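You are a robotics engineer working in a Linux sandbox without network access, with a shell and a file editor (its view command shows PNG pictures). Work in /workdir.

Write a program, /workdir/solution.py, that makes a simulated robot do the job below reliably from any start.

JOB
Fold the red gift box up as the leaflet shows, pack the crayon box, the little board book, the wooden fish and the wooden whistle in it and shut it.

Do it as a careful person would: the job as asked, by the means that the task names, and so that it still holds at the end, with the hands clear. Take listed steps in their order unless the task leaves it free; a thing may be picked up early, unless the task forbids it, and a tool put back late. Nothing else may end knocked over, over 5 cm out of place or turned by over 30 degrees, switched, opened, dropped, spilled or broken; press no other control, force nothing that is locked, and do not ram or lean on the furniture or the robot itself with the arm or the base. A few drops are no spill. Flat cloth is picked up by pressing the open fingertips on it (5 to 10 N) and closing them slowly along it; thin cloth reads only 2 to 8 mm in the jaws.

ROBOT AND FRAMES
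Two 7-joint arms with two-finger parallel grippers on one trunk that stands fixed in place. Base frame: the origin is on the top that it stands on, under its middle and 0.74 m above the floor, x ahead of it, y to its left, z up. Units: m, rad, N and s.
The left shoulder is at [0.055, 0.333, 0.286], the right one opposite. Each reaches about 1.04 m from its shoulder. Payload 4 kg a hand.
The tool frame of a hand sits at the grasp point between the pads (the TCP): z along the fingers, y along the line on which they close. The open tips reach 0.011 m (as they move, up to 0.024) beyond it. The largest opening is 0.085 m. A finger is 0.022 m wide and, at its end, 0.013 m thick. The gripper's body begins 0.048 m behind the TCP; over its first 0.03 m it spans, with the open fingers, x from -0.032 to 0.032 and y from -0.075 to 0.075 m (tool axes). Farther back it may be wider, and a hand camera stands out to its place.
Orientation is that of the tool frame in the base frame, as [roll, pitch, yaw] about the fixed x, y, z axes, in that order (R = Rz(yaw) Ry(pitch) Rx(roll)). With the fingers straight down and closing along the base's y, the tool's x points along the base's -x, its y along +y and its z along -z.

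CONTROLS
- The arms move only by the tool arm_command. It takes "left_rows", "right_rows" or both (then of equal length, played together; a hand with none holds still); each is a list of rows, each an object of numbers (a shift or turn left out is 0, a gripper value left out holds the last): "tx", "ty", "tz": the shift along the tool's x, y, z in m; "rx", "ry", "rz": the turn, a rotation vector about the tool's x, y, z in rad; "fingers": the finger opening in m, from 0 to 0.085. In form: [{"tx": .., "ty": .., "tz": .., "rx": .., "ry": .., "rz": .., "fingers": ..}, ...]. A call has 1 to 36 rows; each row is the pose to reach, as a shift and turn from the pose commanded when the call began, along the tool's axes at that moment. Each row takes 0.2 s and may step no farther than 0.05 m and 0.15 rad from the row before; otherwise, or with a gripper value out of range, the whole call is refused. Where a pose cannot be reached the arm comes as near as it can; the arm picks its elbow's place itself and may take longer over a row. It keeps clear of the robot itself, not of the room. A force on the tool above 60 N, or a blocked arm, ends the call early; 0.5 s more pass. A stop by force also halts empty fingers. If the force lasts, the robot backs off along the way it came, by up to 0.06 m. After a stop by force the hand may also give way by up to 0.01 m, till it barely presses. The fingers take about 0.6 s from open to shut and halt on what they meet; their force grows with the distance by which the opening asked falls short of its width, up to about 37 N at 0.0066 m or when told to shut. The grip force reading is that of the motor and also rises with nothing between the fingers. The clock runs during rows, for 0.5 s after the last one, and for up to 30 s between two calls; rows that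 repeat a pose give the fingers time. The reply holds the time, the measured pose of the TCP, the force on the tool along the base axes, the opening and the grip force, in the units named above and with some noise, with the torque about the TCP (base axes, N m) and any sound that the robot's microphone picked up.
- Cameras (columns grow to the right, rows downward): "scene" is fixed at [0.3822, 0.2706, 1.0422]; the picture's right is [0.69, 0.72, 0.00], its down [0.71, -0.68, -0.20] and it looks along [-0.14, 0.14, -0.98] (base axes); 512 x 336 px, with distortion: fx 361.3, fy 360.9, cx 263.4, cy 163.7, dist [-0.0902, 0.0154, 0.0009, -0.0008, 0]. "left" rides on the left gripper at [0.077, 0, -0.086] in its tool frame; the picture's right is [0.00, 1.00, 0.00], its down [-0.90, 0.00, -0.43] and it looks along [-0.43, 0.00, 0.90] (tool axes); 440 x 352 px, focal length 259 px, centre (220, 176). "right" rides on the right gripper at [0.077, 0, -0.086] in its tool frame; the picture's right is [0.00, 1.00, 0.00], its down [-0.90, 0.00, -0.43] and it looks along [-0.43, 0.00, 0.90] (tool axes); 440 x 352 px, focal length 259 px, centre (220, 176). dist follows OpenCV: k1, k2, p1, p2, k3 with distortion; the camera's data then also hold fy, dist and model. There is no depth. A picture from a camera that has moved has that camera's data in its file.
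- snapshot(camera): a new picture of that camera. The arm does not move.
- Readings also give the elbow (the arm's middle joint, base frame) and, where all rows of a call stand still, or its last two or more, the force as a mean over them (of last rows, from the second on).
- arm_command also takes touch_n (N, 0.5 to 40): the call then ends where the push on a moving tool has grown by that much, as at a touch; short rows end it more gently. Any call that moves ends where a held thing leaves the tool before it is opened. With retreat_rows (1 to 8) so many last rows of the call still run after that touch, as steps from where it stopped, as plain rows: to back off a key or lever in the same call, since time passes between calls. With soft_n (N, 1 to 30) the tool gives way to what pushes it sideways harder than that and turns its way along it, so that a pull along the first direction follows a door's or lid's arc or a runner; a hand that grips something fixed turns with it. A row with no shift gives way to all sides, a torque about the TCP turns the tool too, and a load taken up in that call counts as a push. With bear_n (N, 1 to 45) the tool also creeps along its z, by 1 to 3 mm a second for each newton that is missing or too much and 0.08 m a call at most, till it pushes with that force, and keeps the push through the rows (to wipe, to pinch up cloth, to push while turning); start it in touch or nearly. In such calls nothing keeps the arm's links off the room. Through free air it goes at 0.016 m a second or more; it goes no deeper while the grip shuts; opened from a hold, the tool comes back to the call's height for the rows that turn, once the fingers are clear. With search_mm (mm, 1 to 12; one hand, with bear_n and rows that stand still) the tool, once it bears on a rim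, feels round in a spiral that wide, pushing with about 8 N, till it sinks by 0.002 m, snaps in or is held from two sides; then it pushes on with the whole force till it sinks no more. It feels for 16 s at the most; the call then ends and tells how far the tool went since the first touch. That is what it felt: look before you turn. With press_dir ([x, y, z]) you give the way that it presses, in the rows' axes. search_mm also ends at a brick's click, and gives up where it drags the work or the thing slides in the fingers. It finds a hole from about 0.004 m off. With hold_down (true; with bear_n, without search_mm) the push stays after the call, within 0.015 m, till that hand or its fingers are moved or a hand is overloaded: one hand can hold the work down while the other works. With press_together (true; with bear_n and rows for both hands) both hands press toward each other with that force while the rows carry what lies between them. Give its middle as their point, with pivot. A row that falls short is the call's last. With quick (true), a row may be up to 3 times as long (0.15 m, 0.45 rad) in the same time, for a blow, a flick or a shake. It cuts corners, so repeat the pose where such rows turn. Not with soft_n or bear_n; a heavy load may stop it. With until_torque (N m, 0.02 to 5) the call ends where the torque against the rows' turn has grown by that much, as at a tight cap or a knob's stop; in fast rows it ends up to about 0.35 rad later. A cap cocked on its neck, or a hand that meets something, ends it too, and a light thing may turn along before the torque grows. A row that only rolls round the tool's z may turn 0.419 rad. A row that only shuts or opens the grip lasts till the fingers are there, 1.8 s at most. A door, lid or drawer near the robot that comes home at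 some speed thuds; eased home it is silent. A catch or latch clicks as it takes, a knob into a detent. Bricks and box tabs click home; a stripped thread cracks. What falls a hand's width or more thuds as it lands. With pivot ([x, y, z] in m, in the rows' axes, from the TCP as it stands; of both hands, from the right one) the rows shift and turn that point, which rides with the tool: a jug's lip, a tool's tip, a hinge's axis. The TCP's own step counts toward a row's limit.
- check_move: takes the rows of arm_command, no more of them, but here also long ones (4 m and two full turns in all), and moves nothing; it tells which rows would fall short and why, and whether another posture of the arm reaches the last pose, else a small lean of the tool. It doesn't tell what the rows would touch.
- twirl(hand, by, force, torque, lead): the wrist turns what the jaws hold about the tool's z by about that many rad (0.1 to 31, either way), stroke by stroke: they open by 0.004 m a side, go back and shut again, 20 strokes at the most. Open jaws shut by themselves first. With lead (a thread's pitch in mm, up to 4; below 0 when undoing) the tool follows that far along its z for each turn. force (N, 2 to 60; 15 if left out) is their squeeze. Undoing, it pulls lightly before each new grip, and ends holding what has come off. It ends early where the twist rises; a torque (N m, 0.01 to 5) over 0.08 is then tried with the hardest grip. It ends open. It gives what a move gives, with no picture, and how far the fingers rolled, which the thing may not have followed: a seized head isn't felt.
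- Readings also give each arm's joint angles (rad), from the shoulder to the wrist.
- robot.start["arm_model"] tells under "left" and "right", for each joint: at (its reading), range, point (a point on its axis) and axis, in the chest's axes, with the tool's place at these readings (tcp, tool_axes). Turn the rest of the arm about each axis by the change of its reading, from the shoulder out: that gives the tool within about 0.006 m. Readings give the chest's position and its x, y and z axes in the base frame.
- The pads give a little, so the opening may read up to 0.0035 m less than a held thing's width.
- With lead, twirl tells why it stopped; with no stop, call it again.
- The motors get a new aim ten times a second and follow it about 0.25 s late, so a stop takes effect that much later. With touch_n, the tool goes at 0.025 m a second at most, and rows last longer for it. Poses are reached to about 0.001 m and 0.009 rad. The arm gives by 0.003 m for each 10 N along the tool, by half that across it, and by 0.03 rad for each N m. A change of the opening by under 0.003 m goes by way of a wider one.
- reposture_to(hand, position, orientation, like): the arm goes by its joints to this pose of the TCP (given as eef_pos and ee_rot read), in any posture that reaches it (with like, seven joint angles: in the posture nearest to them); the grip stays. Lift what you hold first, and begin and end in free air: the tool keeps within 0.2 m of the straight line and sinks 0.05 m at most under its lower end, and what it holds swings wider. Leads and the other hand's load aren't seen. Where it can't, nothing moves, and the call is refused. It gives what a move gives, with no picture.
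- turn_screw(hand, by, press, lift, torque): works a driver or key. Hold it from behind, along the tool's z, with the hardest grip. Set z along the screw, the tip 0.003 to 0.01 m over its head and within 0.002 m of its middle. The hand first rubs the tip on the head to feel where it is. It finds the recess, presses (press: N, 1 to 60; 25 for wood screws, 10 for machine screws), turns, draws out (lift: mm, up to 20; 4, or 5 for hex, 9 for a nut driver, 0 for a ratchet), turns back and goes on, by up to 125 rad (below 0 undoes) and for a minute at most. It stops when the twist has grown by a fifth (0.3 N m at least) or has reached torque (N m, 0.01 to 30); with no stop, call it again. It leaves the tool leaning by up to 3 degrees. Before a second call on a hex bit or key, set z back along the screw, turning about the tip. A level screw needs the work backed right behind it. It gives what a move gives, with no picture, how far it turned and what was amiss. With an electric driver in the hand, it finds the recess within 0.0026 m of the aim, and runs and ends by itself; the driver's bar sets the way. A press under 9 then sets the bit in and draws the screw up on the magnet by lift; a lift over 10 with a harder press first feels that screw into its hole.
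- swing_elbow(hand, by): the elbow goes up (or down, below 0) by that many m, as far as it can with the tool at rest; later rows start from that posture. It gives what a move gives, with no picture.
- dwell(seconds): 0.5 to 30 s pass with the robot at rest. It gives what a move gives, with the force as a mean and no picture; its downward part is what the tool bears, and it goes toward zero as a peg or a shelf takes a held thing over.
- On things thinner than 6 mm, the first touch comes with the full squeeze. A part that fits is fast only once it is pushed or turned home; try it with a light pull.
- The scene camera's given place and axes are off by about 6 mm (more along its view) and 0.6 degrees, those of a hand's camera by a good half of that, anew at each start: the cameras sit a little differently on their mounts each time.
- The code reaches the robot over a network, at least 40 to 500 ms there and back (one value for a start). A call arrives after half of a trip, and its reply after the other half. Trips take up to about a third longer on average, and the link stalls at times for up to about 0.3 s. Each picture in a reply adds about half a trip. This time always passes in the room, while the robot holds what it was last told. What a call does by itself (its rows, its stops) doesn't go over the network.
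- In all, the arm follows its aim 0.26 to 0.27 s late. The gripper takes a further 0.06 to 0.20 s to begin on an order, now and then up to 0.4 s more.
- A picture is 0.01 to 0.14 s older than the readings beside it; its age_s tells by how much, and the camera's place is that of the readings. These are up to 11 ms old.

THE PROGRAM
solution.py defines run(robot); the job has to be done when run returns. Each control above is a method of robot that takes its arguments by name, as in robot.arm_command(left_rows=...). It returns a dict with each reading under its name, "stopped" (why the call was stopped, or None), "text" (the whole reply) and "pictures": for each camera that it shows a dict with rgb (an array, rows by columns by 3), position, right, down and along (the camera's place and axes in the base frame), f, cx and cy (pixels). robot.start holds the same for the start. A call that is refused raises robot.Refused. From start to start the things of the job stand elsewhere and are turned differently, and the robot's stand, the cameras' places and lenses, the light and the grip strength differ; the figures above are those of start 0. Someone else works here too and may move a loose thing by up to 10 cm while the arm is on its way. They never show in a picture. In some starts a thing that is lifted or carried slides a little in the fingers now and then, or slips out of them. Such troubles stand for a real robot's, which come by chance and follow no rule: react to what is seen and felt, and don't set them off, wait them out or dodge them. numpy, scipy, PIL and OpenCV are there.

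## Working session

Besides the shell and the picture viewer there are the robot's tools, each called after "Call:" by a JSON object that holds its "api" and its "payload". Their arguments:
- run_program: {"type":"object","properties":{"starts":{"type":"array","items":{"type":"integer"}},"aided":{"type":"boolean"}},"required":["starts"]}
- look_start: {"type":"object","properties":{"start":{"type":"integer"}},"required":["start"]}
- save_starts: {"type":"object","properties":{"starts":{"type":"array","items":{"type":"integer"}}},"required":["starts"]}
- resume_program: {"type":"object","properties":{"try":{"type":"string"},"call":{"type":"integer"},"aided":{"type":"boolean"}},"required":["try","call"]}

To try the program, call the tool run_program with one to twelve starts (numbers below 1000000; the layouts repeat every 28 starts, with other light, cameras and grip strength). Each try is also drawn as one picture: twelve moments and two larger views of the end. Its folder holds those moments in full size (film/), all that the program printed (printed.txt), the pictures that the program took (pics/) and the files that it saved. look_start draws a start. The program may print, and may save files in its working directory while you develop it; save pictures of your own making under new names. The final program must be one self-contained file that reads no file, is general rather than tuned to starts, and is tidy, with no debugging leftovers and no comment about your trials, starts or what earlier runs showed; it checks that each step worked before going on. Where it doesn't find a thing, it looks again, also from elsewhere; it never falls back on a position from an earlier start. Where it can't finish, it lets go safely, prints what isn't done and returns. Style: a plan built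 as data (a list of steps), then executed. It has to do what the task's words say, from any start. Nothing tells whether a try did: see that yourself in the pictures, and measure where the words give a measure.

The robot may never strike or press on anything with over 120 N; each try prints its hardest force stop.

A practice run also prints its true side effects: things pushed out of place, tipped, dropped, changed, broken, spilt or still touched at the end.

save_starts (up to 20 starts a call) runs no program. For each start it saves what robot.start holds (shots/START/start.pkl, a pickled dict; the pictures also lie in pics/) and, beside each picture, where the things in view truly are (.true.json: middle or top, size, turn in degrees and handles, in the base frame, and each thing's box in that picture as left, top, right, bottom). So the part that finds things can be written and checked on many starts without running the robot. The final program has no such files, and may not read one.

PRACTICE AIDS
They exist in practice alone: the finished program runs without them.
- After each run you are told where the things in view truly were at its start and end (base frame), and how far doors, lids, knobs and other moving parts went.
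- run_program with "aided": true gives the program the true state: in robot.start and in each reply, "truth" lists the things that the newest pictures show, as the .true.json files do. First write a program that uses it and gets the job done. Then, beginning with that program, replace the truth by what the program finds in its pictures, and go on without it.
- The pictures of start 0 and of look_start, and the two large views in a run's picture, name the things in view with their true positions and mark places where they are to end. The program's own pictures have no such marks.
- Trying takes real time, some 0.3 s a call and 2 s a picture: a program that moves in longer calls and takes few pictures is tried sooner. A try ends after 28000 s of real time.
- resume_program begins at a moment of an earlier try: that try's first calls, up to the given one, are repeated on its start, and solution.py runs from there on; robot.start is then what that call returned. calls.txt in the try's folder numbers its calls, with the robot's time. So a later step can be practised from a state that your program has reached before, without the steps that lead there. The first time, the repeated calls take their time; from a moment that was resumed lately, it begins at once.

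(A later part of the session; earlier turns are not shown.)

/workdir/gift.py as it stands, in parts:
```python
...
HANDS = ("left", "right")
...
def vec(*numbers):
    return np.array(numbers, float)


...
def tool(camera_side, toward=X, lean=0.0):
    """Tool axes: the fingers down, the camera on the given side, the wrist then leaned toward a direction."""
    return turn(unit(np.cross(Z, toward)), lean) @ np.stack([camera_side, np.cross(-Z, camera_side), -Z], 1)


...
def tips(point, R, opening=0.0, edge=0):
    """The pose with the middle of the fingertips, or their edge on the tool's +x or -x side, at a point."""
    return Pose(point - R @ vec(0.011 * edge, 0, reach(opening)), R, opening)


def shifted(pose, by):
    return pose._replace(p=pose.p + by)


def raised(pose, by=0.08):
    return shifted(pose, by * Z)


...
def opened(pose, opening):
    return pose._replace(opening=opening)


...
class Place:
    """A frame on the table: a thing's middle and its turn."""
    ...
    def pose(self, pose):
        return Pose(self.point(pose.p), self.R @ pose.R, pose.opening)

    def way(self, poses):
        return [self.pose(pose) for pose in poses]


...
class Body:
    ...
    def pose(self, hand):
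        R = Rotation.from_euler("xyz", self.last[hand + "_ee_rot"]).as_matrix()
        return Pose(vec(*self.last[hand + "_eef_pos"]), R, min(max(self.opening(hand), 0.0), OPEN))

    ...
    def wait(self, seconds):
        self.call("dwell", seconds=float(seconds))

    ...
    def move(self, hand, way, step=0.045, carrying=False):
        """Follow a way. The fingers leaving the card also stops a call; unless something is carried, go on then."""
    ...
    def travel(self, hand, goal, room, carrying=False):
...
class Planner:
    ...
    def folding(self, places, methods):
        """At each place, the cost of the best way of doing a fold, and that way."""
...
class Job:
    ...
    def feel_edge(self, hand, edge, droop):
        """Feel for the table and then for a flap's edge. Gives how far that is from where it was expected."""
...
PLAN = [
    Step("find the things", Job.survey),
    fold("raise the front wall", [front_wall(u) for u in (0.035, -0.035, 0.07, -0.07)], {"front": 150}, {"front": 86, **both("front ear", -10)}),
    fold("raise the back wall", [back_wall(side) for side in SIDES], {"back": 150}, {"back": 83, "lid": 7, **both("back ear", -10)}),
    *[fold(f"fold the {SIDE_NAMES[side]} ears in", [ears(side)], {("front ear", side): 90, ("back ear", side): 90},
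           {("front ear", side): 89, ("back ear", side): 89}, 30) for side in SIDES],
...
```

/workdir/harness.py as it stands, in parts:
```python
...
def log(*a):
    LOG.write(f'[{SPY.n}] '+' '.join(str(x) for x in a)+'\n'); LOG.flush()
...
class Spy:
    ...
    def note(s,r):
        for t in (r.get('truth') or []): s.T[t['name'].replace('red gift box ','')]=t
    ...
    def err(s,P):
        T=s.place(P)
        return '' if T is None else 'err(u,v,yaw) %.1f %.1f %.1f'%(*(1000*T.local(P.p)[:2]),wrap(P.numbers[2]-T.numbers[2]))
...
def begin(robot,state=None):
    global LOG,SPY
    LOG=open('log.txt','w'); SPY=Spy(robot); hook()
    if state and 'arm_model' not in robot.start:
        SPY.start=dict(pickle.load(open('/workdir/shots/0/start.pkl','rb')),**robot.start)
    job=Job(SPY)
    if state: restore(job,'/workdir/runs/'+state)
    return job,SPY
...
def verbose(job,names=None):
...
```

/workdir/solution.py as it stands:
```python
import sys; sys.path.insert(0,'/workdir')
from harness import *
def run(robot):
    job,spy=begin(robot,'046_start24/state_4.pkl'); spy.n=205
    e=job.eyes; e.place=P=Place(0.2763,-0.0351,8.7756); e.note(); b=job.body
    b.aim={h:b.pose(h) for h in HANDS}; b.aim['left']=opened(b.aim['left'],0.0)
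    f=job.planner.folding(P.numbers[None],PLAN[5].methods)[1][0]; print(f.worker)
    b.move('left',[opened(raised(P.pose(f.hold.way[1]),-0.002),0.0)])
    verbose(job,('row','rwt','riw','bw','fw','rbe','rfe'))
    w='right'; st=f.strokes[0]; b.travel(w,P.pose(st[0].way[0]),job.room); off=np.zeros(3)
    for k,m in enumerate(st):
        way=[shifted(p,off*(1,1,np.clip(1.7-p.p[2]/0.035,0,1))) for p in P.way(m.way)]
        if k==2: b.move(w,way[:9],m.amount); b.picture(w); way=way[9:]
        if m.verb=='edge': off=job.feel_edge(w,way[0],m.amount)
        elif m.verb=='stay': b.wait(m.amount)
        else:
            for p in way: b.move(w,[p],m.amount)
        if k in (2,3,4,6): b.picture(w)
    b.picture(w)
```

```bash
cd /workdir && cat parts/5_sight.py parts/8_planner.py
```

```text
# ------------------------------------------------------------------------------------------------ seeing
LENS_DOUBT = vec(0.004, 0.004, 0.005, 0.008, 0.008, 0.008, 0.02)  # a hand camera's shift, turn (rad) and scale


def disk(radius):
    return cv2.getStructuringElement(cv2.MORPH_ELLIPSE, (2 * radius + 1, 2 * radius + 1))


def morph(mask, operation, radius):
    return cv2.morphologyEx(mask.astype(np.uint8), operation, disk(radius)) > 0


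class Picture:
    """A hand camera's picture, its pixels sorted by what they show."""

    def __init__(self, data, lens, robot_balls, robot_radii):
        self.lens, self.position, self.f = lens, vec(*data["position"]), data["f"]
        self.axes, self.centre = np.array([data["right"], data["down"], data["along"]]).T, vec(data["cx"], data["cy"])
        rgb = cv2.GaussianBlur(np.float32(data["rgb"]), (0, 0), 0.7) + 4
        tint = rgb / rgb.mean(-1, keepdims=True)
        pale = (np.ptp(tint, axis=-1) < 0.3) & (rgb.mean(-1) > 70)
        if pale.mean() > 0.03:
            rgb /= np.median(tint[pale], 0).astype(np.float32)
        self.hue, self.saturation, value = np.moveaxis(cv2.cvtColor(rgb, cv2.COLOR_RGB2HSV), -1, 0)
        self.seen = ~self.robot_mask((value < 62) & (self.saturation < 0.35), robot_balls, robot_radii)
        self.floor = self.coloured((14, 45))
        self.plain = (self.saturation < 0.2) & (cv2.morphologyEx(np.log(value), cv2.MORPH_GRADIENT, disk(1)) < 0.13)
        red = (rgb[..., 0] - 2 * rgb[..., 1] + rgb[..., 2]) / rgb.sum(-1) > 0.17
        gaps, _ = ndimage.label(~red)
        self.card = red | (np.bincount(gaps.ravel()) < 500)[gaps]
        beyond = ndimage.distance_transform_edt(~self.card) - ndimage.distance_transform_edt(self.card)
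        self.beyond = cv2.GaussianBlur(beyond - 0.5 * np.sign(beyond), (0, 0), 0.8)

    def robot_mask(self, dark, balls, radii):
        dark[:int(self.centre[1])] = False
        mask = morph(morph(dark, cv2.MORPH_OPEN, 2), cv2.MORPH_DILATE, 9).astype(np.uint8)
        ring = np.array([heading(angle) for angle in range(0, 360, 30)])
        for ball, radius in zip(balls, radii):
            sight = unit(ball - self.position)
            if (ball - self.position) @ self.axes[:, 2] > 1.5 * radius:
                side = unit(np.cross(sight, self.axes[:, 1]))
                outline = self.pixels(ball + 1.15 * radius * ring @ np.array([side, np.cross(sight, side), sight]))
                cv2.fillConvexPoly(mask, np.int32(outline), 1)
        return mask > 0

    def coloured(self, hues):
        return (self.hue > hues[0]) & (self.hue < hues[1]) & (self.saturation > 0.27)

    def pixels(self, points):
        local = ((points - self.position) @ self.axes - self.lens[:3]) @ matrix(self.lens[3:6])
        return self.centre + self.f * (1 + self.lens[6]) * local[..., :2] / np.maximum(local[..., 2:], 1e-3)

    def at(self, image, pixels):
        """A mask's values at pixels, and False outside the picture."""
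        column, row = np.moveaxis(np.round(pixels).astype(int), -1, 0)
        inside = (column >= 2) & (column < image.shape[1] - 2) & (row >= 2) & (row < image.shape[0] - 2)
        return image[row * inside, column * inside] & inside

    def faces(self, place, angles):
        """Each panel's turn and shift in the base frame, for the one of its two faces that this picture shows."""
        faces = {}
        for name, (R, p) in folded(angles).items():
            R, p = place.R @ R, place.point(p)
            faces[name] = R, p + THICK * R[:, 2] * ((self.position - p) @ R[:, 2] > 0)
        return faces

    def silhouette(self, faces):
        mask = np.zeros(self.card.shape, np.uint8)
        for name, (R, p) in faces.items():
            cv2.fillPoly(mask, [np.int32(np.clip(self.pixels(CARD[name].outline @ R.T + p), -4000, 4000) * 16)], 1, shift=4)
        return mask > 0

    def contour(self, place, angles):
        """For each panel, the points of its rim that lie on the card's silhouette and in plain view."""
        faces = self.faces(place, angles)
        outside = ~morph(self.silhouette(faces), cv2.MORPH_CLOSE, 2) & self.seen
        chosen = {}
        for name, (R, p) in faces.items():
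            points, normals = RIMS[name]
            pixels = self.pixels(points @ R.T + p)
            outward = unit(self.pixels((points + 0.001 * normals) @ R.T + p) - pixels)
            chosen[name] = points[self.at(self.seen, pixels - 3 * outward) & self.at(outside, pixels + 2.5 * outward)]
        return chosen

    def errors(self, place, angles, contour):
        """How many pixels the contour's points lie beyond the red that the picture shows."""
        points = np.concatenate([contour[name] @ R.T + p for name, (R, p) in self.faces(place, angles).items()])
        return ndimage.map_coordinates(self.beyond, self.pixels(points).T[::-1], order=1, mode="nearest")


def share(pictures, points, masks):
    """At each point, the share of the pictures with it in view in which it lies on the mask; and their number."""
    hits, views = np.zeros(points.shape[:-1]), np.zeros(points.shape[:-1])
    for picture, mask in zip(pictures, masks):
        pixels = picture.pixels(points)
        hits += picture.at(mask & picture.seen, pixels)
        views += picture.at(picture.seen, pixels)
    return hits / np.maximum(views, 1), views


def search_card(pictures, near, radius, angles):
    """The place within a radius of a point at which the card covers the most red and the least else."""
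    steps = np.arange(-radius, radius + 0.001, 0.02)
    places = np.array([(near[0] + x, near[1] + y, yaw) for x in steps for y in steps for yaw in range(0, 360, 10)])
    red, views = share(pictures, at_places(places, card_points(angles, rims=False)[::2]), [p.card for p in pictures])
    return Place(*places[np.argmax(((red - 0.4) * (views > 0)).sum(1))])


def fit_card(pictures, place, angles, doubts, lenses=(), place_doubt=0.05):
    """Bring the card's silhouette onto the pictures by its place, the angles in doubt and any lenses given.

    Gives the place, the angles and the share of the silhouette that then lies on an edge of the red.
    """
    first = np.r_[place.numbers, [angles.get(name, 0.0) for name in doubts], np.ravel(lenses)]
    doubt = np.r_[place_doubt, place_doubt, 400 * place_doubt, list(doubts.values()), np.tile(LENS_DOUBT, len(lenses))]

    def unpack(offsets):
        numbers = first + offsets * doubt
        for lens, values in zip(lenses, numbers[3 + len(doubts):].reshape(-1, 7)):
            lens[:] = values
        return Place(*numbers[:3]), {**angles, **dict(zip(doubts, numbers[3:]))}

    def errors(offsets):
        state = unpack(offsets)
        return np.concatenate([picture.errors(*state, contour) for picture, contour in zip(pictures, contours)])

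    offsets = np.zeros(len(first))
    for scale in (14, 10, 7, 5, 3.5, 2.5, 2, 1.5, 1.2, 1, 1):
        state = unpack(offsets)
        contours = [picture.contour(*state) for picture in pictures]
        error = errors(offsets)
        slope = np.array([(errors(offsets + step) - error) / 0.01 for step in 0.01 * np.eye(len(first))]).T
        weight = 0.25 / scale / (1 + (error / (1.5 * scale)) ** 2) ** 2
        offsets -= np.linalg.solve(slope.T * weight @ slope + np.eye(len(first)), slope.T * weight @ error + offsets)
    error = errors(offsets)
    return *unpack(offsets), (np.abs(error) < 2.5).sum() / max(len(error), 25)


def mismatch(pictures, place, angles):
    """How many pixels are red and not the card's, or the card's and not red."""
    return sum(morph((picture.silhouette(picture.faces(place, angles)) != picture.card) & picture.seen, cv2.MORPH_OPEN, 1).sum()
               for picture in pictures)


def grid(low, high, cell, z=0.0):
    """The points (rows along x, columns along y, 3) of a level grid."""
    xs, ys = (np.arange(low[k], high[k], cell) for k in (0, 1))
    return np.stack(np.broadcast_arrays(xs[:, None], ys[None], z), -1)


def stamp(outline, yaw, cell, half):
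    """A flat outline, turned, as a mask of 2 * half + 1 cells each way."""
    mask = np.zeros((2 * half + 1, 2 * half + 1), np.uint8)
    corners = (outline @ turn(Z, yaw).T)[:, 1::-1] / cell + half
    return cv2.fillPoly(mask, [np.int32(np.round(corners * 16))], 1, shift=4) > 0


def search_toy(pictures, name, points, handicap=0.0, turn_step=4):
    """The place on a grid where a toy's outline is best filled with its colour and ringed with none; and how well."""
    cell = points[1, 0, 0] - points[0, 0, 0]
    colour = np.float32(share(pictures, points, [picture.coloured(TOYS[name].hues) for picture in pictures])[0])
    gay = np.float32(share(pictures, points, [picture.coloured((13, 300)) for picture in pictures])[0])
    best = -np.inf, None
    for yaw in range(0, 360, turn_step):
        inside = stamp(TOYS[name].outline, yaw, cell, int(0.06 / cell))
        ring = morph(inside, cv2.MORPH_DILATE, int(round(0.008 / cell))) & ~inside
        within, around = np.float32(inside / inside.sum()), np.float32(ring / ring.sum())
        own = cv2.filter2D(colour, -1, within - around, borderType=cv2.BORDER_CONSTANT)
        solid = cv2.filter2D(gay, -1, within - around, borderType=cv2.BORDER_CONSTANT)
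        score = np.minimum(0.4 * own + 0.6 * solid, 2 * own) - handicap
        if score.max() > best[0]:
            best = score.max(), Place(*points.reshape(-1, 3)[np.argmax(score), :2], yaw)
    return best[::-1]


# ------------------------------------------------------------------------------------------------ planning
NEVER = 100.0  # the cost of what cannot be done
POST_RADIUS = 0.055
CAMERA, SIGHT = vec(0.077, 0, -0.086), vec(-sin(16.5), 0, cos(16.5))  # the line of sight passes well above the fingers
SLIDE_GRIPS = [(hand, pinch_hold(u, camera)) for hand in HANDS for u in (0.035, -0.035) for camera in SIDES]
DRAG_GRIPS = [(hand, press_hold(0 * Z, heading(a), heading(a), lean, None)) for hand in HANDS for a in range(0, 360, 60) for lean in (0, 25)]
Folding = namedtuple("Folding", "worker hold strokes")
Packing = namedtuple("Packing", "hand grasp way")


def penalty(value, least, wanted):
    """Nothing from the value wanted up, 1 at the least that will do, and more than NEVER below that."""
    lack = np.maximum(wanted - value, 0) / (wanted - least)
    return NEVER * (lack > 1) + np.minimum(lack, 3) ** 2


def amid(obstacles, balls):
    """The cost of how near an arm, but for its fingers, comes to some points and to the table."""
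    distance = np.minimum(obstacles.query(balls[:, :, 3:], distance_upper_bound=0.1)[0], balls[:, :, 3:, 2])
    return penalty((distance - RADII[3:]).min((1, 2)), -0.003, 0.02)


def view(height, lean, distance):
    """The pose that shows a point at some height over a frame's middle, from the frame's +x side."""
    R = tool(X, X, lean)
    return Pose(height * Z - R @ (distance * SIGHT + CAMERA), R, OPEN)


def all_round(point, step=15):
    return np.array([(point[0], point[1], yaw) for yaw in range(-180, 180, step)])


class Planner:
    """Rates ways for the arms and places for the box. Places come as arrays (n, 3) of x, y and yaw."""

    def __init__(self, arm, room):
        self.arm, self.room = arm, room

    def effort(self, hand, places, way):
        """How ill a way suits an arm at each place of the way's frame, and the arm's balls along it."""
        P, R = way_at_places(places, thinned(way, 0.03, 0.25))
        slack, balls = self.arm[hand].along(P, R)
        free = np.minimum(self.arm[hand].from_trunk(balls), self.room.from_others(balls) - RADII)
        return penalty(slack.min(1), 0.08, 0.5) + penalty(free.min((1, 2)), 0.004, 0.04), balls

    def work(self, hand, places, way):
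        """The same for a way at the box, where the fingers should keep off the toys on the table."""
        cost, balls = self.effort(hand, places, way)
        return cost + 3 * (1 - self.room.from_toys(balls[:, :, :3]).min((1, 2)) / 0.06) ** 2, balls

    def lying(self, places, states):
        """How ill the card lies at each place while its creases go through some states. The first place will do."""
        def judged(value, least, wanted):
            return penalty(value, min(least, value[0] - 0.002) if len(states) == 1 else least, wanted)

        local = np.concatenate([card_points(angles)[::2] for angles in states])
        points, first = at_places(places, local), len(local) // len(states)
        weight = at_places(places, np.array([card_points(angles, rims=False).mean(0) for angles in states] + [0 * Z]))
        standing = np.concatenate([points[:, local[:, 2] > 0.008, :2], points[:, :1, :2] + 9], 1)
        from_posts = np.min([norm(standing - post[:2]).min(1) for post in self.room.posts], 0) - POST_RADIUS
        overhang = np.maximum(-self.room.inside(points[:, :first]), 0).max(1)
        return (judged(self.room.inside(weight).min(1), 0.035, 0.09) + judged(from_posts, 0.0, 0.03) + 2 * overhang
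                + judged(self.room.from_others(points).min(1), 0.008, 0.04)
                + 4 * (1 - self.room.from_toys(points[:, :first]).min(1) / 0.06) ** 3)

    def folding(self, places, methods):
        """At each place, the cost of the best way of doing a fold, and that way."""
        best, choices = np.full(len(places), np.inf), [None] * len(places)
        for method in methods:
            for worker in HANDS:
                strokes = [[self.stroke(worker, places, stroke) for stroke in variants] for variants in method.strokes]
                for hold in method.holds:
                    cost, holding = self.work(other(worker), places, hold.way)
                    cost += penalty(self.room.inside(at_places(places, hold.way[-1].p[None]))[:, 0], 0.0, 0.04)
                    picks = []
                    for variants in strokes:
                        costs = np.array([cost + alone for alone, _ in variants])
                        for together, (_, balls) in zip(costs, variants):
                            fit = together < np.minimum(best, NEVER)
                            together[fit] += penalty(gap(balls[fit], holding[fit, -1:]).min((1, 2)), 0.011, 0.03)
                        cost = costs.min(0)
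                        picks.append(costs.argmin(0))
                    for k in np.flatnonzero(cost < best):
                        best[k] = cost[k]
                        choices[k] = Folding(worker, hold, [variants[pick[k]] for variants, pick in zip(method.strokes, picks)])
        return best, choices

    def stroke(self, hand, places, stroke):
        """The cost of a stroke, and the arm's balls along that part of it during which the other hand holds."""
        cost, balls = self.work(hand, places, poses_of(stroke))
        for k, move in enumerate(stroke):
            if move.verb == "edge":
                cost += 0.3 * (self.room.inside(at_places(places, move.way[0].p[None]))[:, 0] < 0.015)
            if move.verb == "hold":
                balls = self.effort(hand, places, stroke[k - 1].way[-1:] + poses_of(stroke[k:]))[1]
        return cost, balls

    def taking(self, places, name, obstacles):
        """For each hand and grasp, the cost of taking up a toy at each of some places, amid obstacles."""
        costs = {}
        for grasp in grasps(name):
            way = grasp_way(grasp)
            p, R, opening = way[1]
            fingers = np.array([p + R @ vec(x, side * (opening / 2 + 0.005), reach(opening) - 0.006) for x in (-0.006, 0.006) for side in SIDES])
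            for hand in HANDS:
                cost, balls = self.effort(hand, places, way)
                cost += penalty(obstacles.query(at_places(places, fingers))[0].min(1), 0.007, 0.02)
                costs[hand, grasp] = cost + amid(obstacles, balls)
        return costs

    def drawing(self, toy, name, obstacles):
        """The best way to draw a toy by its top to where it is easily taken up: the cost, hand, way and shift."""
        shifts = np.array([[length * heading(a) for length in np.arange(0, 0.31, 0.03)] for a in range(0, 360, 20)])
        places = (toy.numbers + shifts).reshape(-1, 3)
        points = at_places(places, rim(TOYS[name].outline, 0.015)[0] + 0.008 * Z)
        from_posts = norm(points[:, :, None] - self.room.posts).min((1, 2)) - POST_RADIUS
        track = sum(penalty(value, min(least, value[0] - 0.004), wanted) for value, least, wanted in (
            (self.room.inside(points).min(1), 0.02, 0.05), (from_posts, 0, 0.02), (self.room.from_others(points).min(1), 0.01, 0.04),
            (obstacles.query(points)[0].min(1), 0.004, 0.025)))
        ending = np.min(list(self.taking(places, name, obstacles).values()), 0).reshape(shifts.shape[:2]) + norm(shifts)
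        options = []
        for way in (on_toy(heading(a), camera, lean) for a in range(0, 360, 30) for camera in SIDES for lean in (10, 25, 40, 52)):
            for hand in HANDS:
                cost, balls = self.effort(hand, places, way)
                cost += track + amid(obstacles, balls)
                cost = (np.maximum.accumulate(cost.reshape(ending.shape), 1) * 0.5 + 2 * ending)[:, 1:]
                options.append((cost.min(), hand, toy.way(way), shifts[:, 1:].reshape(-1, 3)[cost.argmin()]))
        return min(options, key=lambda option: option[0])

    def packing(self, places, takings):
        """At each place of the box, the cost of the best way of putting a toy in, and that way."""
        best, choices = np.full(len(places), np.inf), [None] * len(places)
        for (hand, grasp), taking in takings.items():
            for way in slot_ways(grasp):
                cost = taking + self.effort(hand, places, way)[0]
                for k in np.flatnonzero(cost < best):
                    best[k], choices[k] = cost[k], Packing(hand, grasp, way)
        return best, choices

    def viewpoint(self, target, poses, hands, dislike):
        """The hand and the pose from which a point on the table is best seen. dislike rates the sides seen from."""
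        options, places = [], all_round(target)
        for pose in poses:
            sight = at_places(places, np.linspace(0, 1, 8)[:, None] * (pose.p + pose.R @ CAMERA))
            hidden = np.maximum(0.18 - norm(sight[:, :, None, :2] - self.room.posts[:, :2]).min((1, 2)), 0) / 0.09
            for hand in hands:
                cost = self.effort(hand, places, [pose])[0] + hidden ** 2 + dislike(places[:, 2])
                options.append((cost.min(), hand, Place(*places[cost.argmin()]).pose(pose)))
        cost, hand, pose = min(options, key=lambda option: option[0])
        if cost > NEVER:
            raise Failed("no hand can look there")
        return hand, pose

    def resting(self, hand, now, avoid):
        """A pose high over the table, near the present one, in which an arm keeps away from the other's balls."""
        places, options = all_round(self.arm[hand].shoulder), []
        for far in (0.24, 0.32, 0.42):
            pose = Pose(vec(far, 0, 0.34), tool(X), now.opening)
            cost, balls = self.effort(hand, places, [pose])
            cost += 3 * penalty(gap(balls, avoid).min((1, 2)), -0.2, 0.08) ** 0.5 + 0.3 * norm(balls[:, 0, 0] - now.p)
            cost += 0.5 * (1 - cos(places[:, 2]))
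            options.append((cost.min(), Place(*places[cost.argmin()]).pose(pose)))
        return min(options, key=lambda option: option[0])[1]

    def destination(self, place, angles, states, rate):
        """Where the box is best brought for a step: the cost of the step there, and the legs of the way.

        Each leg is a hand, its hold and places. The box is slid by its front wall; flat card is dragged and not turned.
        """
        x, y, yaw = place.numbers
        grips, turns = (SLIDE_GRIPS, np.arange(0, 360, 10)) if angles.get("front", 0) > 60 else (DRAG_GRIPS, vec(0))
        xs, ys = (at + 0.025 * np.arange(np.floor((low - at) / 0.025), (high - at) / 0.025 + 1)
                  for at, low, high in ((x, min(x, 0.1), max(x, 0.55)), (y, min(y, -0.5), max(y, 0.6))))
        lattice = np.stack(np.meshgrid(xs, ys, yaw + turns, indexing="ij"), -1)
        order = np.argsort(norm(lattice - place.numbers).ravel())
        order = order[(self.room.inside(lattice.reshape(-1, 3)[order] * (1, 1, 0)) > 0.03) | (order == order[0])]
        lying = self.lying(lattice.reshape(-1, 3)[order], [angles])
        order, lying = order[lying < NEVER], lying[lying < NEVER]
        places, count = lattice.reshape(-1, 3)[order], len(order)
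        graph = self.slide_graph(grips, np.unravel_index(order, lattice.shape[:3]), lattice.shape[:3], places, lying)
        costs, before = dijkstra(graph, indices=0, return_predecessors=True)
        bound = costs[:count] + lying
        best, goal = NEVER, None
        for part in np.array_split(np.argsort(bound), 1 + count // 250):
            part = part[bound[part] < best]
            if len(part):
                total = costs[part] + self.lying(places[part], states)
                part, total = part[total < best], total[total < best]
            if len(part):
                total += rate(places[part])[0]
                best, goal = min((best, goal), (total.min(), part[total.argmin()]), key=lambda pair: pair[0])
        if goal is None:
            raise Failed("no place for the box suits the arms")
        legs, best = [], best - costs[goal]
        while goal != 0:
            if goal < count:
                legs.insert(0, (*grips[before[goal] // count - 1], []))
            else:
                legs[0][2].insert(0, Place(*places[goal % count]))
            goal = before[goal]
        return best, legs

    def slide_graph(self, grips, cells, shape, places, lying):
        """Nodes for the box at each place: free, and then in each of the grips. Edges for gripping and for sliding."""
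        count = len(places)
        number = np.full(np.add(shape, (1, 1, 0)), -1)
        number[cells] = np.arange(count)
        edges = []
        for layer, (hand, hold) in enumerate(grips, 1):
            cost = self.work(hand, places, hold.way)[0] + lying
            here = np.flatnonzero(cost < NEVER)
            edges += [(here, here + layer * count, (0.15 if hold.verb == "pinch" else 0.3) + 0.1 * cost[here]),
                      (here + layer * count, here, np.full(len(here), 1e-6))]
            for step in np.indices((3, 3, 3)).reshape(3, -1).T - 1:
                there = number[cells[0][here] + step[0], cells[1][here] + step[1], (cells[2][here] + step[2]) % shape[2]]
                free = (there >= 0) & (cost[there] < NEVER) & step.any() & (abs(step[2]) < shape[2])
                edges.append((here[free] + layer * count, there[free] + layer * count, 0.012 * norm(step) * (1 + 3 * cost[there[free]])))
        tails, heads, lengths = (np.concatenate(column) for column in zip(*edges))
        return csr_matrix((lengths, (tails, heads)), shape=((len(grips) + 1) * count,) * 2)
```

```bash
cd /workdir && ls runs | tail -20 && ls runs/047_start24 && cut -c1-150 runs/047_start24/log.txt | sed -n 1,70p; cat util.py
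```

```text
035_start24
036_start24
037_start24
038_start24
039_start24
040_start24
041_start24
042_start24
043_start24
044_start0
044_start14
044_start20
044_start24
044_start26
044_start27
044_start5
044_start6
045_start14
046_start24
047_start24
calls.txt
film
film.png
log.txt
pics
printed.txt
solution.py
[207]      r tip [243.1   1.2  94.7] o 0.0 F [0. 1. 1.] Fo [-1. -1.  5.] fw=90 rfe=90 bw=75 rbe=88 err(u,v,yaw) -0.6 1.0 -0.2 0
[208]      r tip [241.6  -0.5  92.2] o 0.0 F [0. 0. 1.] Fo [-0. -0.  5.] fw=90 rfe=90 bw=75 rbe=88 err(u,v,yaw) -0.6 1.0 -0.2 0
[209]      r tip [241.7  -0.4  92.3] o 0.0 F [-0. -1.  0.] Fo [-1. -0.  5.] fw=90 rfe=90 bw=75 rbe=88 err(u,v,yaw) -0.6 1.0 -0.2 0
[210]      r tip [240.7   0.6  10.9] o 0.0 F [0. 1. 0.] Fo [ 0. -1.  6.] fw=90 rfe=90 bw=75 rbe=85 err(u,v,yaw) -0.6 1.0 -0.2 0
[211]      r tip [240.3   1.5  -3.6] o 0.0 F [ 1. -0.  0.] Fo [ 2. -1.  6.] fw=90 rfe=90 bw=75 rbe=85 err(u,v,yaw) -0.6 1.0 -0.2 0
[212]      r tip [241.2   0.5  -3.6] o 0.0 F [-0.  0.  0.] Fo [-1. -2.  5.] fw=90 rfe=90 bw=75 rbe=85 err(u,v,yaw) -0.6 1.0 -0.2 0
[213]      r tip [232.4  -0.3  -4.4] o 0.0 F [ 1.  1. -0.] Fo [-1.  0.  0.] fw=90 rfe=90 bw=75 rbe=85 err(u,v,yaw) -0.6 1.0 -0.2 0
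[213]   feel_edge [ 0.1577  0.0352 -3.7   ] (0.0s)
[214]      r tip [142.8  -1.3  90.8] o 0.0 F [ 1.  0. -0.] Fo [-1. -1. -0.] fw=90 rfe=90 row=66 rwt=7 bw=75 riw=6 rbe=85 err(u,v,yaw) 0.4 0.8 -0.2 0
[216]      r tip [125.8   0.4  93.8] o 0.0 F [ 1. -1.  1.] Fo [-2.  0.  1.] fw=90 rfe=90 row=76 rwt=6 bw=75 riw=6 rbe=85 err(u,v,yaw) 0.4 0.8 -0.2 0
[217]      r tip [102.8  -0.7 103.3] o 0.0 F [ 1.  1. -0.] Fo [-1.  0.  1.] fw=90 rfe=90 row=90 rwt=5 bw=75 riw=5 rbe=90 err(u,v,yaw) 0.4 0.8 -0.2 0
[218]      r tip [ 90.4   1.5 103.3] o 0.0 F [ 2.  0. -1.] Fo [-1.  0.  1.] fw=90 rfe=90 row=90 rwt=13 bw=75 riw=11 rbe=91 err(u,v,yaw) 0.4 0.8 -0.2 0
[219]      r tip [ 79.4  -0.5 101.1] o 0.0 F [3. 1. 1.] Fo [-2. -0. -1.] fw=90 rfe=90 row=90 rwt=25 bw=75 riw=13 rbe=92 err(u,v,yaw) 0.4 0.8 -0.2 0
[220]      r tip [68.8  0.3 93.8] o 0.0 F [2. 0. 1.] Fo [-2. -0.  0.] fw=90 rfe=90 row=90 rwt=40 bw=75 riw=12 rbe=94 err(u,v,yaw) -0.6 1.0 -0.2 0
[221]      r tip [60.7  0.5 83.7] o 0.0 F [1. 0. 1.] Fo [-2.  0. -0.] fw=90 rfe=90 row=90 rwt=54 bw=75 riw=12 rbe=96 err(u,v,yaw) -0.6 1.0 -0.2 0
[222]      r tip [53.4 -0.1 71.2] o 0.0 F [ 2. -0.  1.] Fo [-1.  0.  0.] fw=90 rfe=90 row=90 rwt=66 bw=75 riw=16 rbe=100 err(u,v,yaw) -0.6 1.0 -0.2 0
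[224]      r tip [ 58.2 -15.5  68.2] o 0.0 F [-0. -1.  2.] Fo [ 1. -0.  0.] fw=90 rfe=90 row=90 rwt=68 bw=75 riw=17 rbe=99 err(u,v,yaw) -0.6 1.0 -0.2 
[225]      r tip [ 66.7 -15.1  67.5] o 17.2 F [-1. -1.  2.] Fo [-0.  1. -0.] fw=90 rfe=90 row=89 rwt=68 bw=75 riw=18 rbe=98 err(u,v,yaw) -0.6 1.0 -0.2
[226]      r tip [ 75.2 -15.1  67.6] o 33.9 F [ 0. -1.  2.] Fo [-1.  0. -1.] fw=90 rfe=90 row=88 rwt=70 bw=75 riw=17 rbe=96 err(u,v,yaw) -0.6 1.0 -0.2
[227]      r tip [ 83.2 -15.1  67.9] o 50.5 F [ 0. -1.  1.] Fo [-1.  0. -0.] fw=90 rfe=90 row=88 rwt=71 bw=75 riw=16 rbe=96 err(u,v,yaw) -0.6 1.0 -0.2
[228]      r tip [ 83.1 -15.   56.3] o 50.5 F [-0.  0.  3.] Fo [ 1. -0.  0.] fw=90 rfe=90 row=89 rwt=64 bw=75 riw=39 rbe=97 err(u,v,yaw) -0.6 1.0 -0.2
[230]      r tip [ 79.8 -14.5  47.1] o 42.4 F [ 0. -0.  3.] Fo [ 0. -0.  1.] fw=90 rfe=90 row=90 rwt=60 bw=75 riw=57 rbe=96 err(u,v,yaw) -0.6 1.0 -0.2
[231]      r tip [ 79.9 -14.1  34.8] o 40.8 F [ 1. -1.  2.] Fo [ 0. -1. -0.] fw=90 rfe=90 row=90 rwt=58 bw=78 riw=73 rbe=94 err(u,v,yaw) -0.6 1.0 -0.2
[232]      r tip [ 82.5 -15.4  20.3] o 37.5 F [-1.  0.  3.] Fo [ 0. -0.  0.] fw=90 rfe=90 row=89 rwt=54 bw=79 riw=92 rbe=91 err(u,v,yaw) -0.6 1.0 -0.2
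[233]    STOP stopped in row 3 (right hand): the held thing left the tool; the commanded pose is now the measured one
[233]      r tip [ 85.4 -15.4  13.5] o 31.6 F [-1. -0.  1.] Fo [ 1. -0. -0.] fw=90 rfe=90 row=89 rwt=52 bw=79 riw=103 rbe=89 err(u,v,yaw) -0.6 1.0 -0.
[234]      r tip [ 85.9 -15.1  13.1] o 31.1 F [ 0. -1.  2.] Fo [ 0. -0. -0.] fw=90 rfe=90 row=89 rwt=52 bw=80 riw=104 rbe=89 err(u,v,yaw) -0.6 1.0 -0.
[235]      r tip [ 88.  -14.3   9.5] o 24.2 F [ 1. -0.  4.] Fo [-1.  1.  0.] fw=90 rfe=90 row=89 rwt=53 bw=80 riw=110 rbe=89 err(u,v,yaw) -0.6 1.0 -0.
[236]      r tip [ 94.6 -14.3   9.3] o 10.3 F [3. 1. 1.] Fo [-2.  1. -0.] fw=90 rfe=90 row=90 rwt=57 bw=81 riw=122 rbe=90 err(u,v,yaw) 0.4 0.8 -0.2 0
[238]      r tip [ 95.2 -14.1   8.3] o 9.2 F [ 0. -1.  2.] Fo [-1. -0.  1.] fw=90 rfe=90 row=90 rwt=57 bw=81 riw=123 rbe=90 err(u,v,yaw) 0.4 0.8 -0.2 
[241]      r tip [ 95.3 -14.2   8.2] o 9.2 F [0. 0. 1.] Fo [-1. -0.  1.] fw=90 rfe=90 row=90 rwt=60 bw=82 riw=120 rbe=90 err(u,v,yaw) -0.6 1.0 -0.2 0
[242]      r tip [ 95.3 -14.2   6.2] o 9.2 F [-3.  0. 14.] Fo [0. 1. 0.] fw=90 rfe=90 row=90 rwt=61 bw=82 riw=119 rbe=90 err(u,v,yaw) -0.6 1.0 -0.2 0
[243]      r tip [ 94.6 -15.6   9.2] o 30.1 F [-0. -0. -1.] Fo [ 1. -1.  0.] fw=90 rfe=90 row=89 rwt=58 bw=82 riw=109 rbe=89 err(u,v,yaw) -1.5 1.2 -0.
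[244]      r tip [ 95.6 -14.4 100.4] o 30.1 F [-0. -1. -0.] Fo [-1. -0. -0.] fw=90 rfe=90 row=52 rwt=39 bw=82 riw=70 rbe=85 err(u,v,yaw) -0.6 1.0 -0.2
import numpy as np, cv2, pickle, json, glob
def project(cam, P):
    P=np.asarray(P,float)
    d=P-np.asarray(cam['position'])
    z=d@np.asarray(cam['along']); zz=np.where(z>1e-4,z,np.nan)
    x=d@np.asarray(cam['right'])/zz; y=d@np.asarray(cam['down'])/zz
    if 'dist' in cam:
        k1,k2,p1,p2,k3=cam['dist']
        r2=x*x+y*y; r2=np.where(r2<1.6,r2,np.nan)
        s=1+k1*r2+k2*r2*r2+k3*r2**3
        x,y=x*s+2*p1*x*y+p2*(r2+2*x*x), y*s+p1*(r2+2*y*y)+2*p2*x*y
    return np.stack([cam['f']*x+cam['cx'], cam.get('fy',cam['f'])*y+cam['cy']],-1)
def topdown(cam,x0,x1,y0,y1,res,z=0.0):
    xs=np.arange(x1,x0,-res); ys=np.arange(y1,y0,-res)
    X,Y=np.meshgrid(xs,ys,indexing='ij')
    uv=np.nan_to_num(project(cam,np.stack([X,Y,np.full_like(X,z)],-1)),nan=-10).astype(np.float32)
    return cv2.remap(np.ascontiguousarray(cam['rgb']),uv[...,0],uv[...,1],cv2.INTER_CUBIC)
def load(i): return pickle.load(open(f'/workdir/shots/{i}/start.pkl','rb'))
def truth(i):
    T={}
    for f in glob.glob(f'/workdir/shots/{i}/pics/*.true.json'):
        for t in json.load(open(f))['things']: T[t['name']]=t
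    return T
def pics(run,cams=('left','right')):
    from PIL import Image
    out=[]
    for f in sorted(glob.glob(f'/workdir/runs/{run}/pics/*.json')):
        if '.true' in f or f.split('_')[-1][:-5] not in cams: continue
        j=json.load(open(f)); j={k:(np.array(v) if isinstance(v,list) else v) for k,v in j.items()}
        j['rgb']=np.array(Image.open(f[:-5]+'.png').convert('RGB')); j['hand']=f.split('_')[-1][:-5]; j['file']=f; out.append(j)
    return out
def sheet(ims,cols,name='v/a.png',scale=1.0):
    ims=[cv2.resize(np.ascontiguousarray(i if i.ndim==3 else np.dstack([i]*3)),None,fx=scale,fy=scale,interpolation=cv2.INTER_AREA if scale<1 else cv2.INTER_CUBIC) for i in ims]
    h=max(i.shape[0] for i in ims); w=max(i.shape[1] for i in ims); rows=(len(ims)+cols-1)//cols
    m=np.zeros((rows*h,cols*w,3),np.uint8)
    for k,i in enumerate(ims): m[k//cols*h:k//cols*h+i.shape[0],k%cols*w:k%cols*w+i.shape[1]]=i
    cv2.imwrite('/workdir/'+name,m[...,::-1])
```

```bash
cd /workdir && cat runs/032_start24/solution.py | head -60; cut -c1-170 runs/032_start24/printed.txt | head -70; grep -n "def roll" -A32 strokes.py | head -80
```

```text
import sys; sys.path.insert(0,'/workdir')
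from aid import *
from strokes import *
def press(b,L,P,s):
    b.move(L,P.way([seat(s,0.09)])); b.move(L,P.way([seat(s,0.066)]))
    for z in (0.057,0.052):
        b.move(L,P.way([seat(s,z)]),step=0.003); b.say('seat',L,P)
    b.move(L,P.way([seat(s,0.09)])); b.say('free',L,P)
def run(robot):
    b=Aided(robot); P=Place(0.31,-0.16,90); s=1; L='left'; H='right'
    b.asked[H]=0.0; b.asked[L]=0.0
    def rep(t): b.say('%s o=%.4f g=%.0f'%(t,b.opening(L),b.last[L+'_finger_force']),L,P)
    b.move(L,P.way(roll(s)[:5]),step=0.01); rep('a')
    for w in ((.058,.1005,.046),(.06,.1005,.034),(.064,.1005,.022),(.07,.1005,.014),(.077,.1,.012),(.084,.1,.012),(.0945,.0955,.012)):
        b.move(L,P.way([jaws(s,*w)]),step=0.005); rep(str(w))
    b.wait(3); rep('w')
    b.move(L,P.way([jaws(s,.0915,.0985,.012)])); rep('light')
    b.move(L,P.way([jaws(s,.0915,.0985,.003)]),step=0.003); rep('slid')
    b.move(L,P.way([jaws(s,.08,.11,.012)])); rep('open'); b.move(L,[up(b.here(L),0.07)]); b.say('free',L,P)
    press(b,L,P,s)
    b.rest(L); b.grip(H,0.03); b.rest(H); b.picture('scene'); b.say('rest')
[1] a o=0.0502 g=2 F[-1.5  1.2  4.7] | rwt=85 riw=20 row=84 fw=90 liw=96 rbe=92 lwt=84 low=90 l=6 | 0.313 -0.162 90.0 t0
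[2] (0.058, 0.1005, 0.046) o=0.0425 g=0 F[-0.3  1.1  3.7] | rwt=77 riw=39 row=89 rbe=98 fw=90 liw=96 lwt=84 low=90 bw=85 | 0.312 -0.162 90.0 t0
[3] (0.06, 0.1005, 0.034) o=0.0409 g=1 F[ 0.2 -0.2  2.1] | rwt=95 riw=36 row=89 rbe=89 fw=90 liw=96 lwt=84 low=90 bw=85 | 0.312 -0.163 90.0 t0
[4] (0.064, 0.1005, 0.022) o=0.0371 g=0 F[-0.1  0.3  2. ] | riw=50 rwt=97 row=89 rbe=89 fw=90 liw=96 lwt=84 low=90 bw=86 | 0.312 -0.163 90.0 t0
[5] (0.07, 0.1005, 0.014) o=0.0301 g=1 F[-0.4  0.4  2.1] | riw=60 row=89 rwt=97 rbe=89 fw=90 liw=96 lwt=84 low=90 bw=86 | 0.312 -0.163 90.0 t0
[6] (0.077, 0.1, 0.012) o=0.0254 g=8 F[-5.6  0.5  1.5] | riw=65 row=89 rwt=96 rbe=89 fw=90 liw=96 lwt=84 low=90 bw=86 | 0.312 -0.161 90.0 t0
[7] (0.084, 0.1, 0.012) o=0.0180 g=8 F[-4.  -0.5  6.3] | riw=92 row=89 rwt=77 rbe=89 fw=90 liw=96 lwt=84 low=90 bw=86 | 0.313 -0.161 90.0 t0
[8] (0.0945, 0.0955, 0.012) o=0.0091 g=27 F[-3.6 -1.1  5.8] | riw=110 row=90 rwt=70 rbe=90 fw=90 liw=96 lwt=84 low=90 bw=86 | 0.312 -0.162 90.0 t0
[9] w o=0.0091 g=26 F[-3.6  0.1  5.1] | riw=109 row=90 rwt=71 rbe=90 fw=90 liw=96 lwt=84 low=90 bw=86 | 0.312 -0.162 90.0 t0
[10] light o=0.0097 g=9 F[-3.6 -0.3  5.4] | riw=109 row=90 rwt=71 rbe=90 fw=90 liw=96 lwt=84 low=90 bw=86 | 0.312 -0.162 90.0 t0
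SOUND heard: click, click
[11] slid o=0.0097 g=9 F[-1.4  0.8 13. ] | riw=99 row=90 rwt=81 rbe=90 fw=90 liw=96 lwt=84 low=90 bw=86 | 0.312 -0.162 90.0 t0
[12] open o=0.0298 g=0 F[-1.2 -0.2  0.6] | row=90 riw=98 rwt=81 rbe=90 fw=90 liw=96 lwt=84 low=90 bw=86 | 0.312 -0.163 90.0 t0
[13] free F[-0.   0.3 -0.8] | rwt=81 fw=90 liw=96 lwt=84 low=90 riw=98 row=90 rbe=90 l=6 | 0.312 -0.163 90.0 t0
[16] seat F[ 0.8 -0.1  7.7] | rwt=81 riw=98 row=90 fw=90 liw=96 lwt=84 rbe=90 low=90 l=6 | 0.312 -0.163 90.0 t0
[17] seat F[ 3.7  3.4 17.4] | rwt=81 riw=98 row=90 fw=90 liw=96 lwt=84 rbe=90 low=90 l=6 | 0.312 -0.163 90.0 t0
[18] free F[-0.4  0.4 -0.8] | rwt=81 fw=90 liw=96 lwt=84 low=90 riw=98 row=90 rbe=90 l=6 | 0.312 -0.162 90.0 t0
[23] rest | lwt=84 tf=1 low=90 liw=96 l=6 fw=90 | 0.312 -0.163 90.0 t0
97:def roll(s):
98-    return [jaws(s,*w) for w in ((.058,.058,.068),(.058,.075,.068),(.058,.092,.068),(.058,.108,.068),(.058,.108,.055),(.058,.1005,.046),(.06,.1005,.034),(.069,.1005,.03),(.078,.1,.03),(.085,.1,.03),(.092,.0975,.03))]
99-def seat(s,z): return vec(s*0.094,-0.012,z+TIP),tool(-Y),0.0
100-def side_up(s,c):
101-    return [side_at(s,c,0.102*cos(k),0.102*sin(k),30) for k in (70,80)]+[side_over(s,c,a) for a in range(95,171,15)]
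102-def side(s):
103-    return wall_holds(s),[[side_lift(s,c)+side_up(s,c)+roll(s) for c in (1,-1)]]
104-LID_V,LID_Z=0.062,0.0605
105-def wing_at(s,r,v,z,opening,pitch=40):
106-    """open jaws from the side; the front pad's leading corner r beyond the wing's crease, v behind the lid, at height z"""
107-    R=tool(-s*X,s*X,pitch)
108-    return vec(s*(0.087+r),LID_V+v+opening/2,z)-R@vec(0.011,0,reach(opening)),R,opening
109-def wing(s,last=0.009):
110-    return [wing_at(s,*w) for w in ((.036,.03,.1,.045),(.036,0,.1,.045),(.033,-.016,.1,.045),(.018,-.029,.105,.045),(.004,-.032,.125,.045),(-.008,-.031,.148,.04),(-.02,-.024,.15,.028),(-.024,-.015,.15,.017),(-.024,.0015-last,.15,last))]
111-def wings(s): return wall_holds(s),[[wing(s),spun(wing(s))]]
112-def lid_point(phi,r,tau=0,b=0,u=0):
113-    return vec(u,LID_V-r*sin(phi)-b*sin(phi+tau),LID_Z+r*cos(phi)+b*cos(phi+tau))
114-def twist_at(s,c,phi,tau,opening=0.0,depth=0.018,side=0):
115-    R=turn(X,phi+tau)@tool(c*X,X,s*side)
116-    return lid_point(phi,0.114,tau,depth,s*0.035)-R@vec(0,0,TIP),R,opening
117-def twist(s,c,side=0): return [twist_at(s,c,2-20*t,80*t,side=side) for t in np.linspace(0,1,9)]
118-def twists(s): return wall_holds(s),[[twist(s,c,sd) for c in (1,-1) for sd in (0,25)]]
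119-def vblock(c,phi,tau,b,u=0,gap=0.0):
120-    """vertical jaws: the front tip on the tuck b from its crease, the rear one on the lid at the same height"""
121-    front=lid_point(phi,0.114,tau,b,u); r=min((front[2]-LID_Z)/cos(phi),0.114); rear=lid_point(phi,r)
122-    o=min(rear[1]-front[1]+0.003+gap,0.085)
123-    return vec(u,front[1]-0.0015+o/2,front[2]+0.0015+reach(o)),tool(c*X),o
124-def vform(s,c): return [vblock(c,-6,t,0.034,s*0.03,g) for t,g in ((20,.02),(40,.015),(60,.01),(80,.005),(95,.002),(112,0))]
125-def vswing(s,c): return [vblock(c,p,t,b,s*0.03) for p,t,b in ((0,112,.035),(10,112,.035),(20,112,.035),(30,112,.035),(40,112,.035),(48,112,.034),(55,112,.032),(62,112,.028),(68,110,.02),(75,105,.012))]
126-def tucks(s): return wall_holds(s),twists(s)[1]+[[vform(s,c)+vswing(s,c)[:1] for c in (1,-1)]]
127-def wing_pinch(s,a,opening=0.0,pitch=15):
128-    T=turn(Z,-s*a); R=T@tool(s*X,s*X,pitch)
129-    return vec(s*0.087,LID_V-0.002,0.136)+T@vec(s*0.031,0,0)-R@vec(0,0,TIP),R,opening
```

```bash
cd /workdir && cat > solution.py <<'E'
import sys; sys.path.insert(0,'/workdir')
from harness import *
def run(robot):
    job,spy=begin(robot,'046_start24/state_4.pkl'); spy.n=205
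    e=job.eyes; e.place=P=Place(0.2763,-0.0351,8.7756); e.note(); b=job.body
    b.aim={h:b.pose(h) for h in HANDS}; b.aim['left']=opened(b.aim['left'],0.0)
    f=job.planner.folding(P.numbers[None],PLAN[5].methods)[1][0]; print(f.worker)
    b.move('left',[opened(raised(P.pose(f.hold.way[1]),-0.002),0.0)])
    w='right'; st=f.strokes[0]; b.travel(w,P.pose(st[0].way[0]),job.room); off=np.zeros(3)
    b.move(w,P.way(st[0].way)); off=job.feel_edge(w,P.way(st[1].way)[0],st[1].amount)
    b.move(w,[shifted(p,off*(1,1,np.clip(1.7-p.p[2]/0.035,0,1))) for p in P.way(st[2].way)],0.02)
    verbose(job,('row','rwt','riw','bw','rbe','rfe'))
    side=1
    def J(*spans,step=0.004):
        for inner,outer,z in spans: b.move(w,[P.pose(tips(vec(side * (inner + outer) / 2, -0.015, z), tool(-Y), outer - inner))],step)
    J((0.058, 0.058, 0.068),(0.084,0.084,0.067),(0.084,0.084,0.058),(0.084,0.084,0.053)); b.wait(3)
    J((0.084,0.084,0.063),(0.058,0.058,0.063))
    J((0.058, 0.075, 0.066), (0.058, 0.092, 0.067), (0.058, 0.108, 0.067),(0.058, 0.108, 0.055),step=0.01)
    J((0.058, 0.1005, 0.046), (0.06, 0.1005, 0.034), (0.064, 0.1005, 0.022), (0.07, 0.1005, 0.014),(0.077, 0.1, 0.012), (0.084, 0.1, 0.012))
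    J((0.0945, 0.0955, 0.012)); b.wait(3); J((0.0915, 0.0985, 0.012)); J((0.0915, 0.0985, 0.003),step=0.003); J((0.08, 0.11, 0.012),(0.08, 0.11, 0.1),step=0.04)
E
cat > lg <<'E'
#!/bin/bash
# lg [n] : log of newest run(s)
d=$(ls -d /workdir/runs/* | tail -${1:-1})
for r in $d; do echo "== $r"; sed -e 's/err(u,v,yaw)/e/' -e 's/  */ /g' $r/log.txt | grep -v -E "${2:-zzzz}" | cut -c1-${W:-170}; done
E
chmod +x lg
```

```text
(no output)
```

Call:
{"api": "resume_program", "payload": {"try": "046_start24", "call": 205, "aided": true}}

```text
start 24: the program crashed; ended at 718 s after 22 calls; force stops 1, the hardest at 67 N; side effects: gift box front is still touched; gift box right inner is still touched; picture: runs/048_start24/film.png
truly, at the start (base frame, m): red gift box middle [0.237, -0.106, 0.002], turned 101.0 degrees; crayon box middle [0.267, 0.136, 0.009], turned -35.0 degrees; red gift box inside top [0.234, -0.107, 0.003], turned 101.0 degrees; little board book middle [0.087, 0.101, 0.009], turned -121.0 degrees; wooden fish middle [0.274, 0.302, 0.009], turned 110.0 degrees; wooden whistle middle [-0.005, 0.179, 0.009], turned -171.0 degrees; red gift box front wall middle [0.324, -0.089, 0.002], turned to 0.0 degrees (shut 90.0, open 0.0); red gift box left front ear middle [0.347, -0.207, 0.002], turned to -0.0 degrees (shut 90.0, open 0.0); red gift box right front ear middle [0.299, 0.03, 0.002], turned to -0.0 degrees (shut 90.0, open 0.0); red gift box left outer wall middle [0.263, -0.231, 0.002], turned to -0.0 degrees (shut 90.0, open 0.0); red gift box left wall top middle [0.269, -0.264, 0.002], turned to 0.0 degrees (shut 90.0, open 0.0); red gift box right outer wall middle [0.212, 0.02, 0.002], turned to -0.0 degrees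 (shut 90.0, open 0.0); red gift box left inner wall middle [0.276, -0.295, 0.002], turned to 0.0 degrees (shut 90.0, open 0.0); red gift box right wall top middle [0.206, 0.052, 0.002], turned to -0.0 degrees (shut 90.0, open 0.0); red gift box back wall middle [0.151, -0.123, 0.002], turned to -0.0 degrees (shut 90.0, open 0.0); red gift box right inner wall middle [0.199, 0.083, 0.002], turned to 0.0 degrees (shut 90.0, open 0.0)
truly, at the end (base frame, m): red gift box middle [0.276, -0.036, 0.002], turned 9.0 degrees; crayon box middle [0.267, 0.136, 0.009], turned -35.0 degrees; red gift box inside top [0.275, -0.032, 0.003], turned 9.0 degrees; wooden fish middle [0.274, 0.302, 0.009], turned 110.0 degrees; wooden whistle middle [-0.005, 0.179, 0.009], turned -171.0 degrees; red gift box right inner wall middle [0.358, -0.023, 0.062], turned to 50.9 degrees (shut 90.0, open 0.0); red gift box right wall top middle [0.389, -0.019, 0.06], turned to 59.7 degrees (shut 90.0, open 0.0); red gift box left front ear middle [0.185, -0.084, 0.03], turned to 86.1 degrees (shut 90.0, open 0.0); red gift box right front ear middle [0.375, -0.054, 0.03], turned to 90.1 degrees (shut 90.0, open 0.0); red gift box right outer wall middle [0.382, -0.02, 0.03], turned to 71.3 degrees (shut 90.0, open 0.0); red gift box front wall middle [0.285, -0.095, 0.031], turned to 90.3 degrees (shut 90.0, open 0.0); red gift box right back ear middle [0.366, 0.016, 0.034], turned to 85.2 degrees (shut 90.0, open 0.0); red gift box left outer wall middle [0.149, -0.056, 0.002], turned to 0.3 degrees (shut 90.0, open 0.0); red gift box right lid wing middle [0.371, 0.058, 0.118], turned to 0.2 degrees (shut 90.0, open 0.0); red gift box left back ear middle [0.174, -0.014, 0.034], turned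 to 84.7 degrees (shut 90.0, open 0.0); red gift box left wall top middle [0.117, -0.061, 0.002], turned to -0.0 degrees (shut 90.0, open 0.0)
truly, parts that move: red gift box front wall turns from 90 (shut) to 0 (open) degrees: 0 at the start, 0 to 90.4 on the way, 90.3 at the end; red gift box left front ear turns from 90 (shut) to 0 (open) degrees: -0 at the start, -0 to 86.1 on the way, 86.1 at the end; red gift box right front ear turns from 90 (shut) to 0 (open) degrees: -0 at the start, -0 to 90.1 on the way, 90.1 at the end; red gift box left outer wall turns from 90 (shut) to 0 (open) degrees: -0 at the start, -0 to 0.3 on the way, 0.3 at the end; red gift box left wall top turns from 90 (shut) to 0 (open) degrees: 0 at the start, 0 to 0 on the way, -0 at the end; red gift box right outer wall turns from 90 (shut) to 0 (open) degrees: -0 at the start, -0 to 90.4 on the way, 71.3 at the end; red gift box left inner wall turns from 90 (shut) to 0 (open) degrees: 0 at the start, 0 to 0 on the way, -0 at the end; red gift box right wall top turns from 90 (shut) to 0 (open) degrees: -0 at the start, -0.6 to 72.9 on the way, 59.7 at the end
right
Traceback (most recent call last):
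  File "solution.py", line 19, in run
    J((0.058, 0.1005, 0.046), (0.06, 0.1005, 0.034), (0.064, 0.1005, 0.022), (0.07, 0.1005, 0.014),(0.077, 0.1, 0.012), (0.084, 0.1, 0.012))
    ~^^^^^^^^^^^^^^^^^^^^^^^^^^^^^^^^^^^^^^^^^^^^^^^^^^^^^^^^^^^^^^^^^^^^^^^^^^^^^^^^^^^^^^^^^^^^^^^^^^^^^^^^^^^^^^^^^^^^^^^^^^^^^^^^^^^^^^^
  File "solution.py", line 15, in J
    for inner,outer,z in spans: b.move(w,[P.pose(tips(vec(side * (inner + outer) / 2, -0.015, z), tool(-Y), outer - inner))],step)
                                ~~~~~~^^^^^^^^^^^^^^^^^^^^^^^^^^^^^^^^^^^^^^^^^^^^^^^^^^^^^^^^^^^^^^^^^^^^^^^^^^^^^^^^^^^^^^^^^^^^
  File "/workdir/gift.py", line 402, in move
    raise Failed(f"the {hand} hand was stopped: {stopped}")
gift.Failed: the right hand was stopped: stopped in row 2 (right hand): the force on the tool passed its limit at 67 N (the readings are from after the stop); the commanded pose is now the measured one
```

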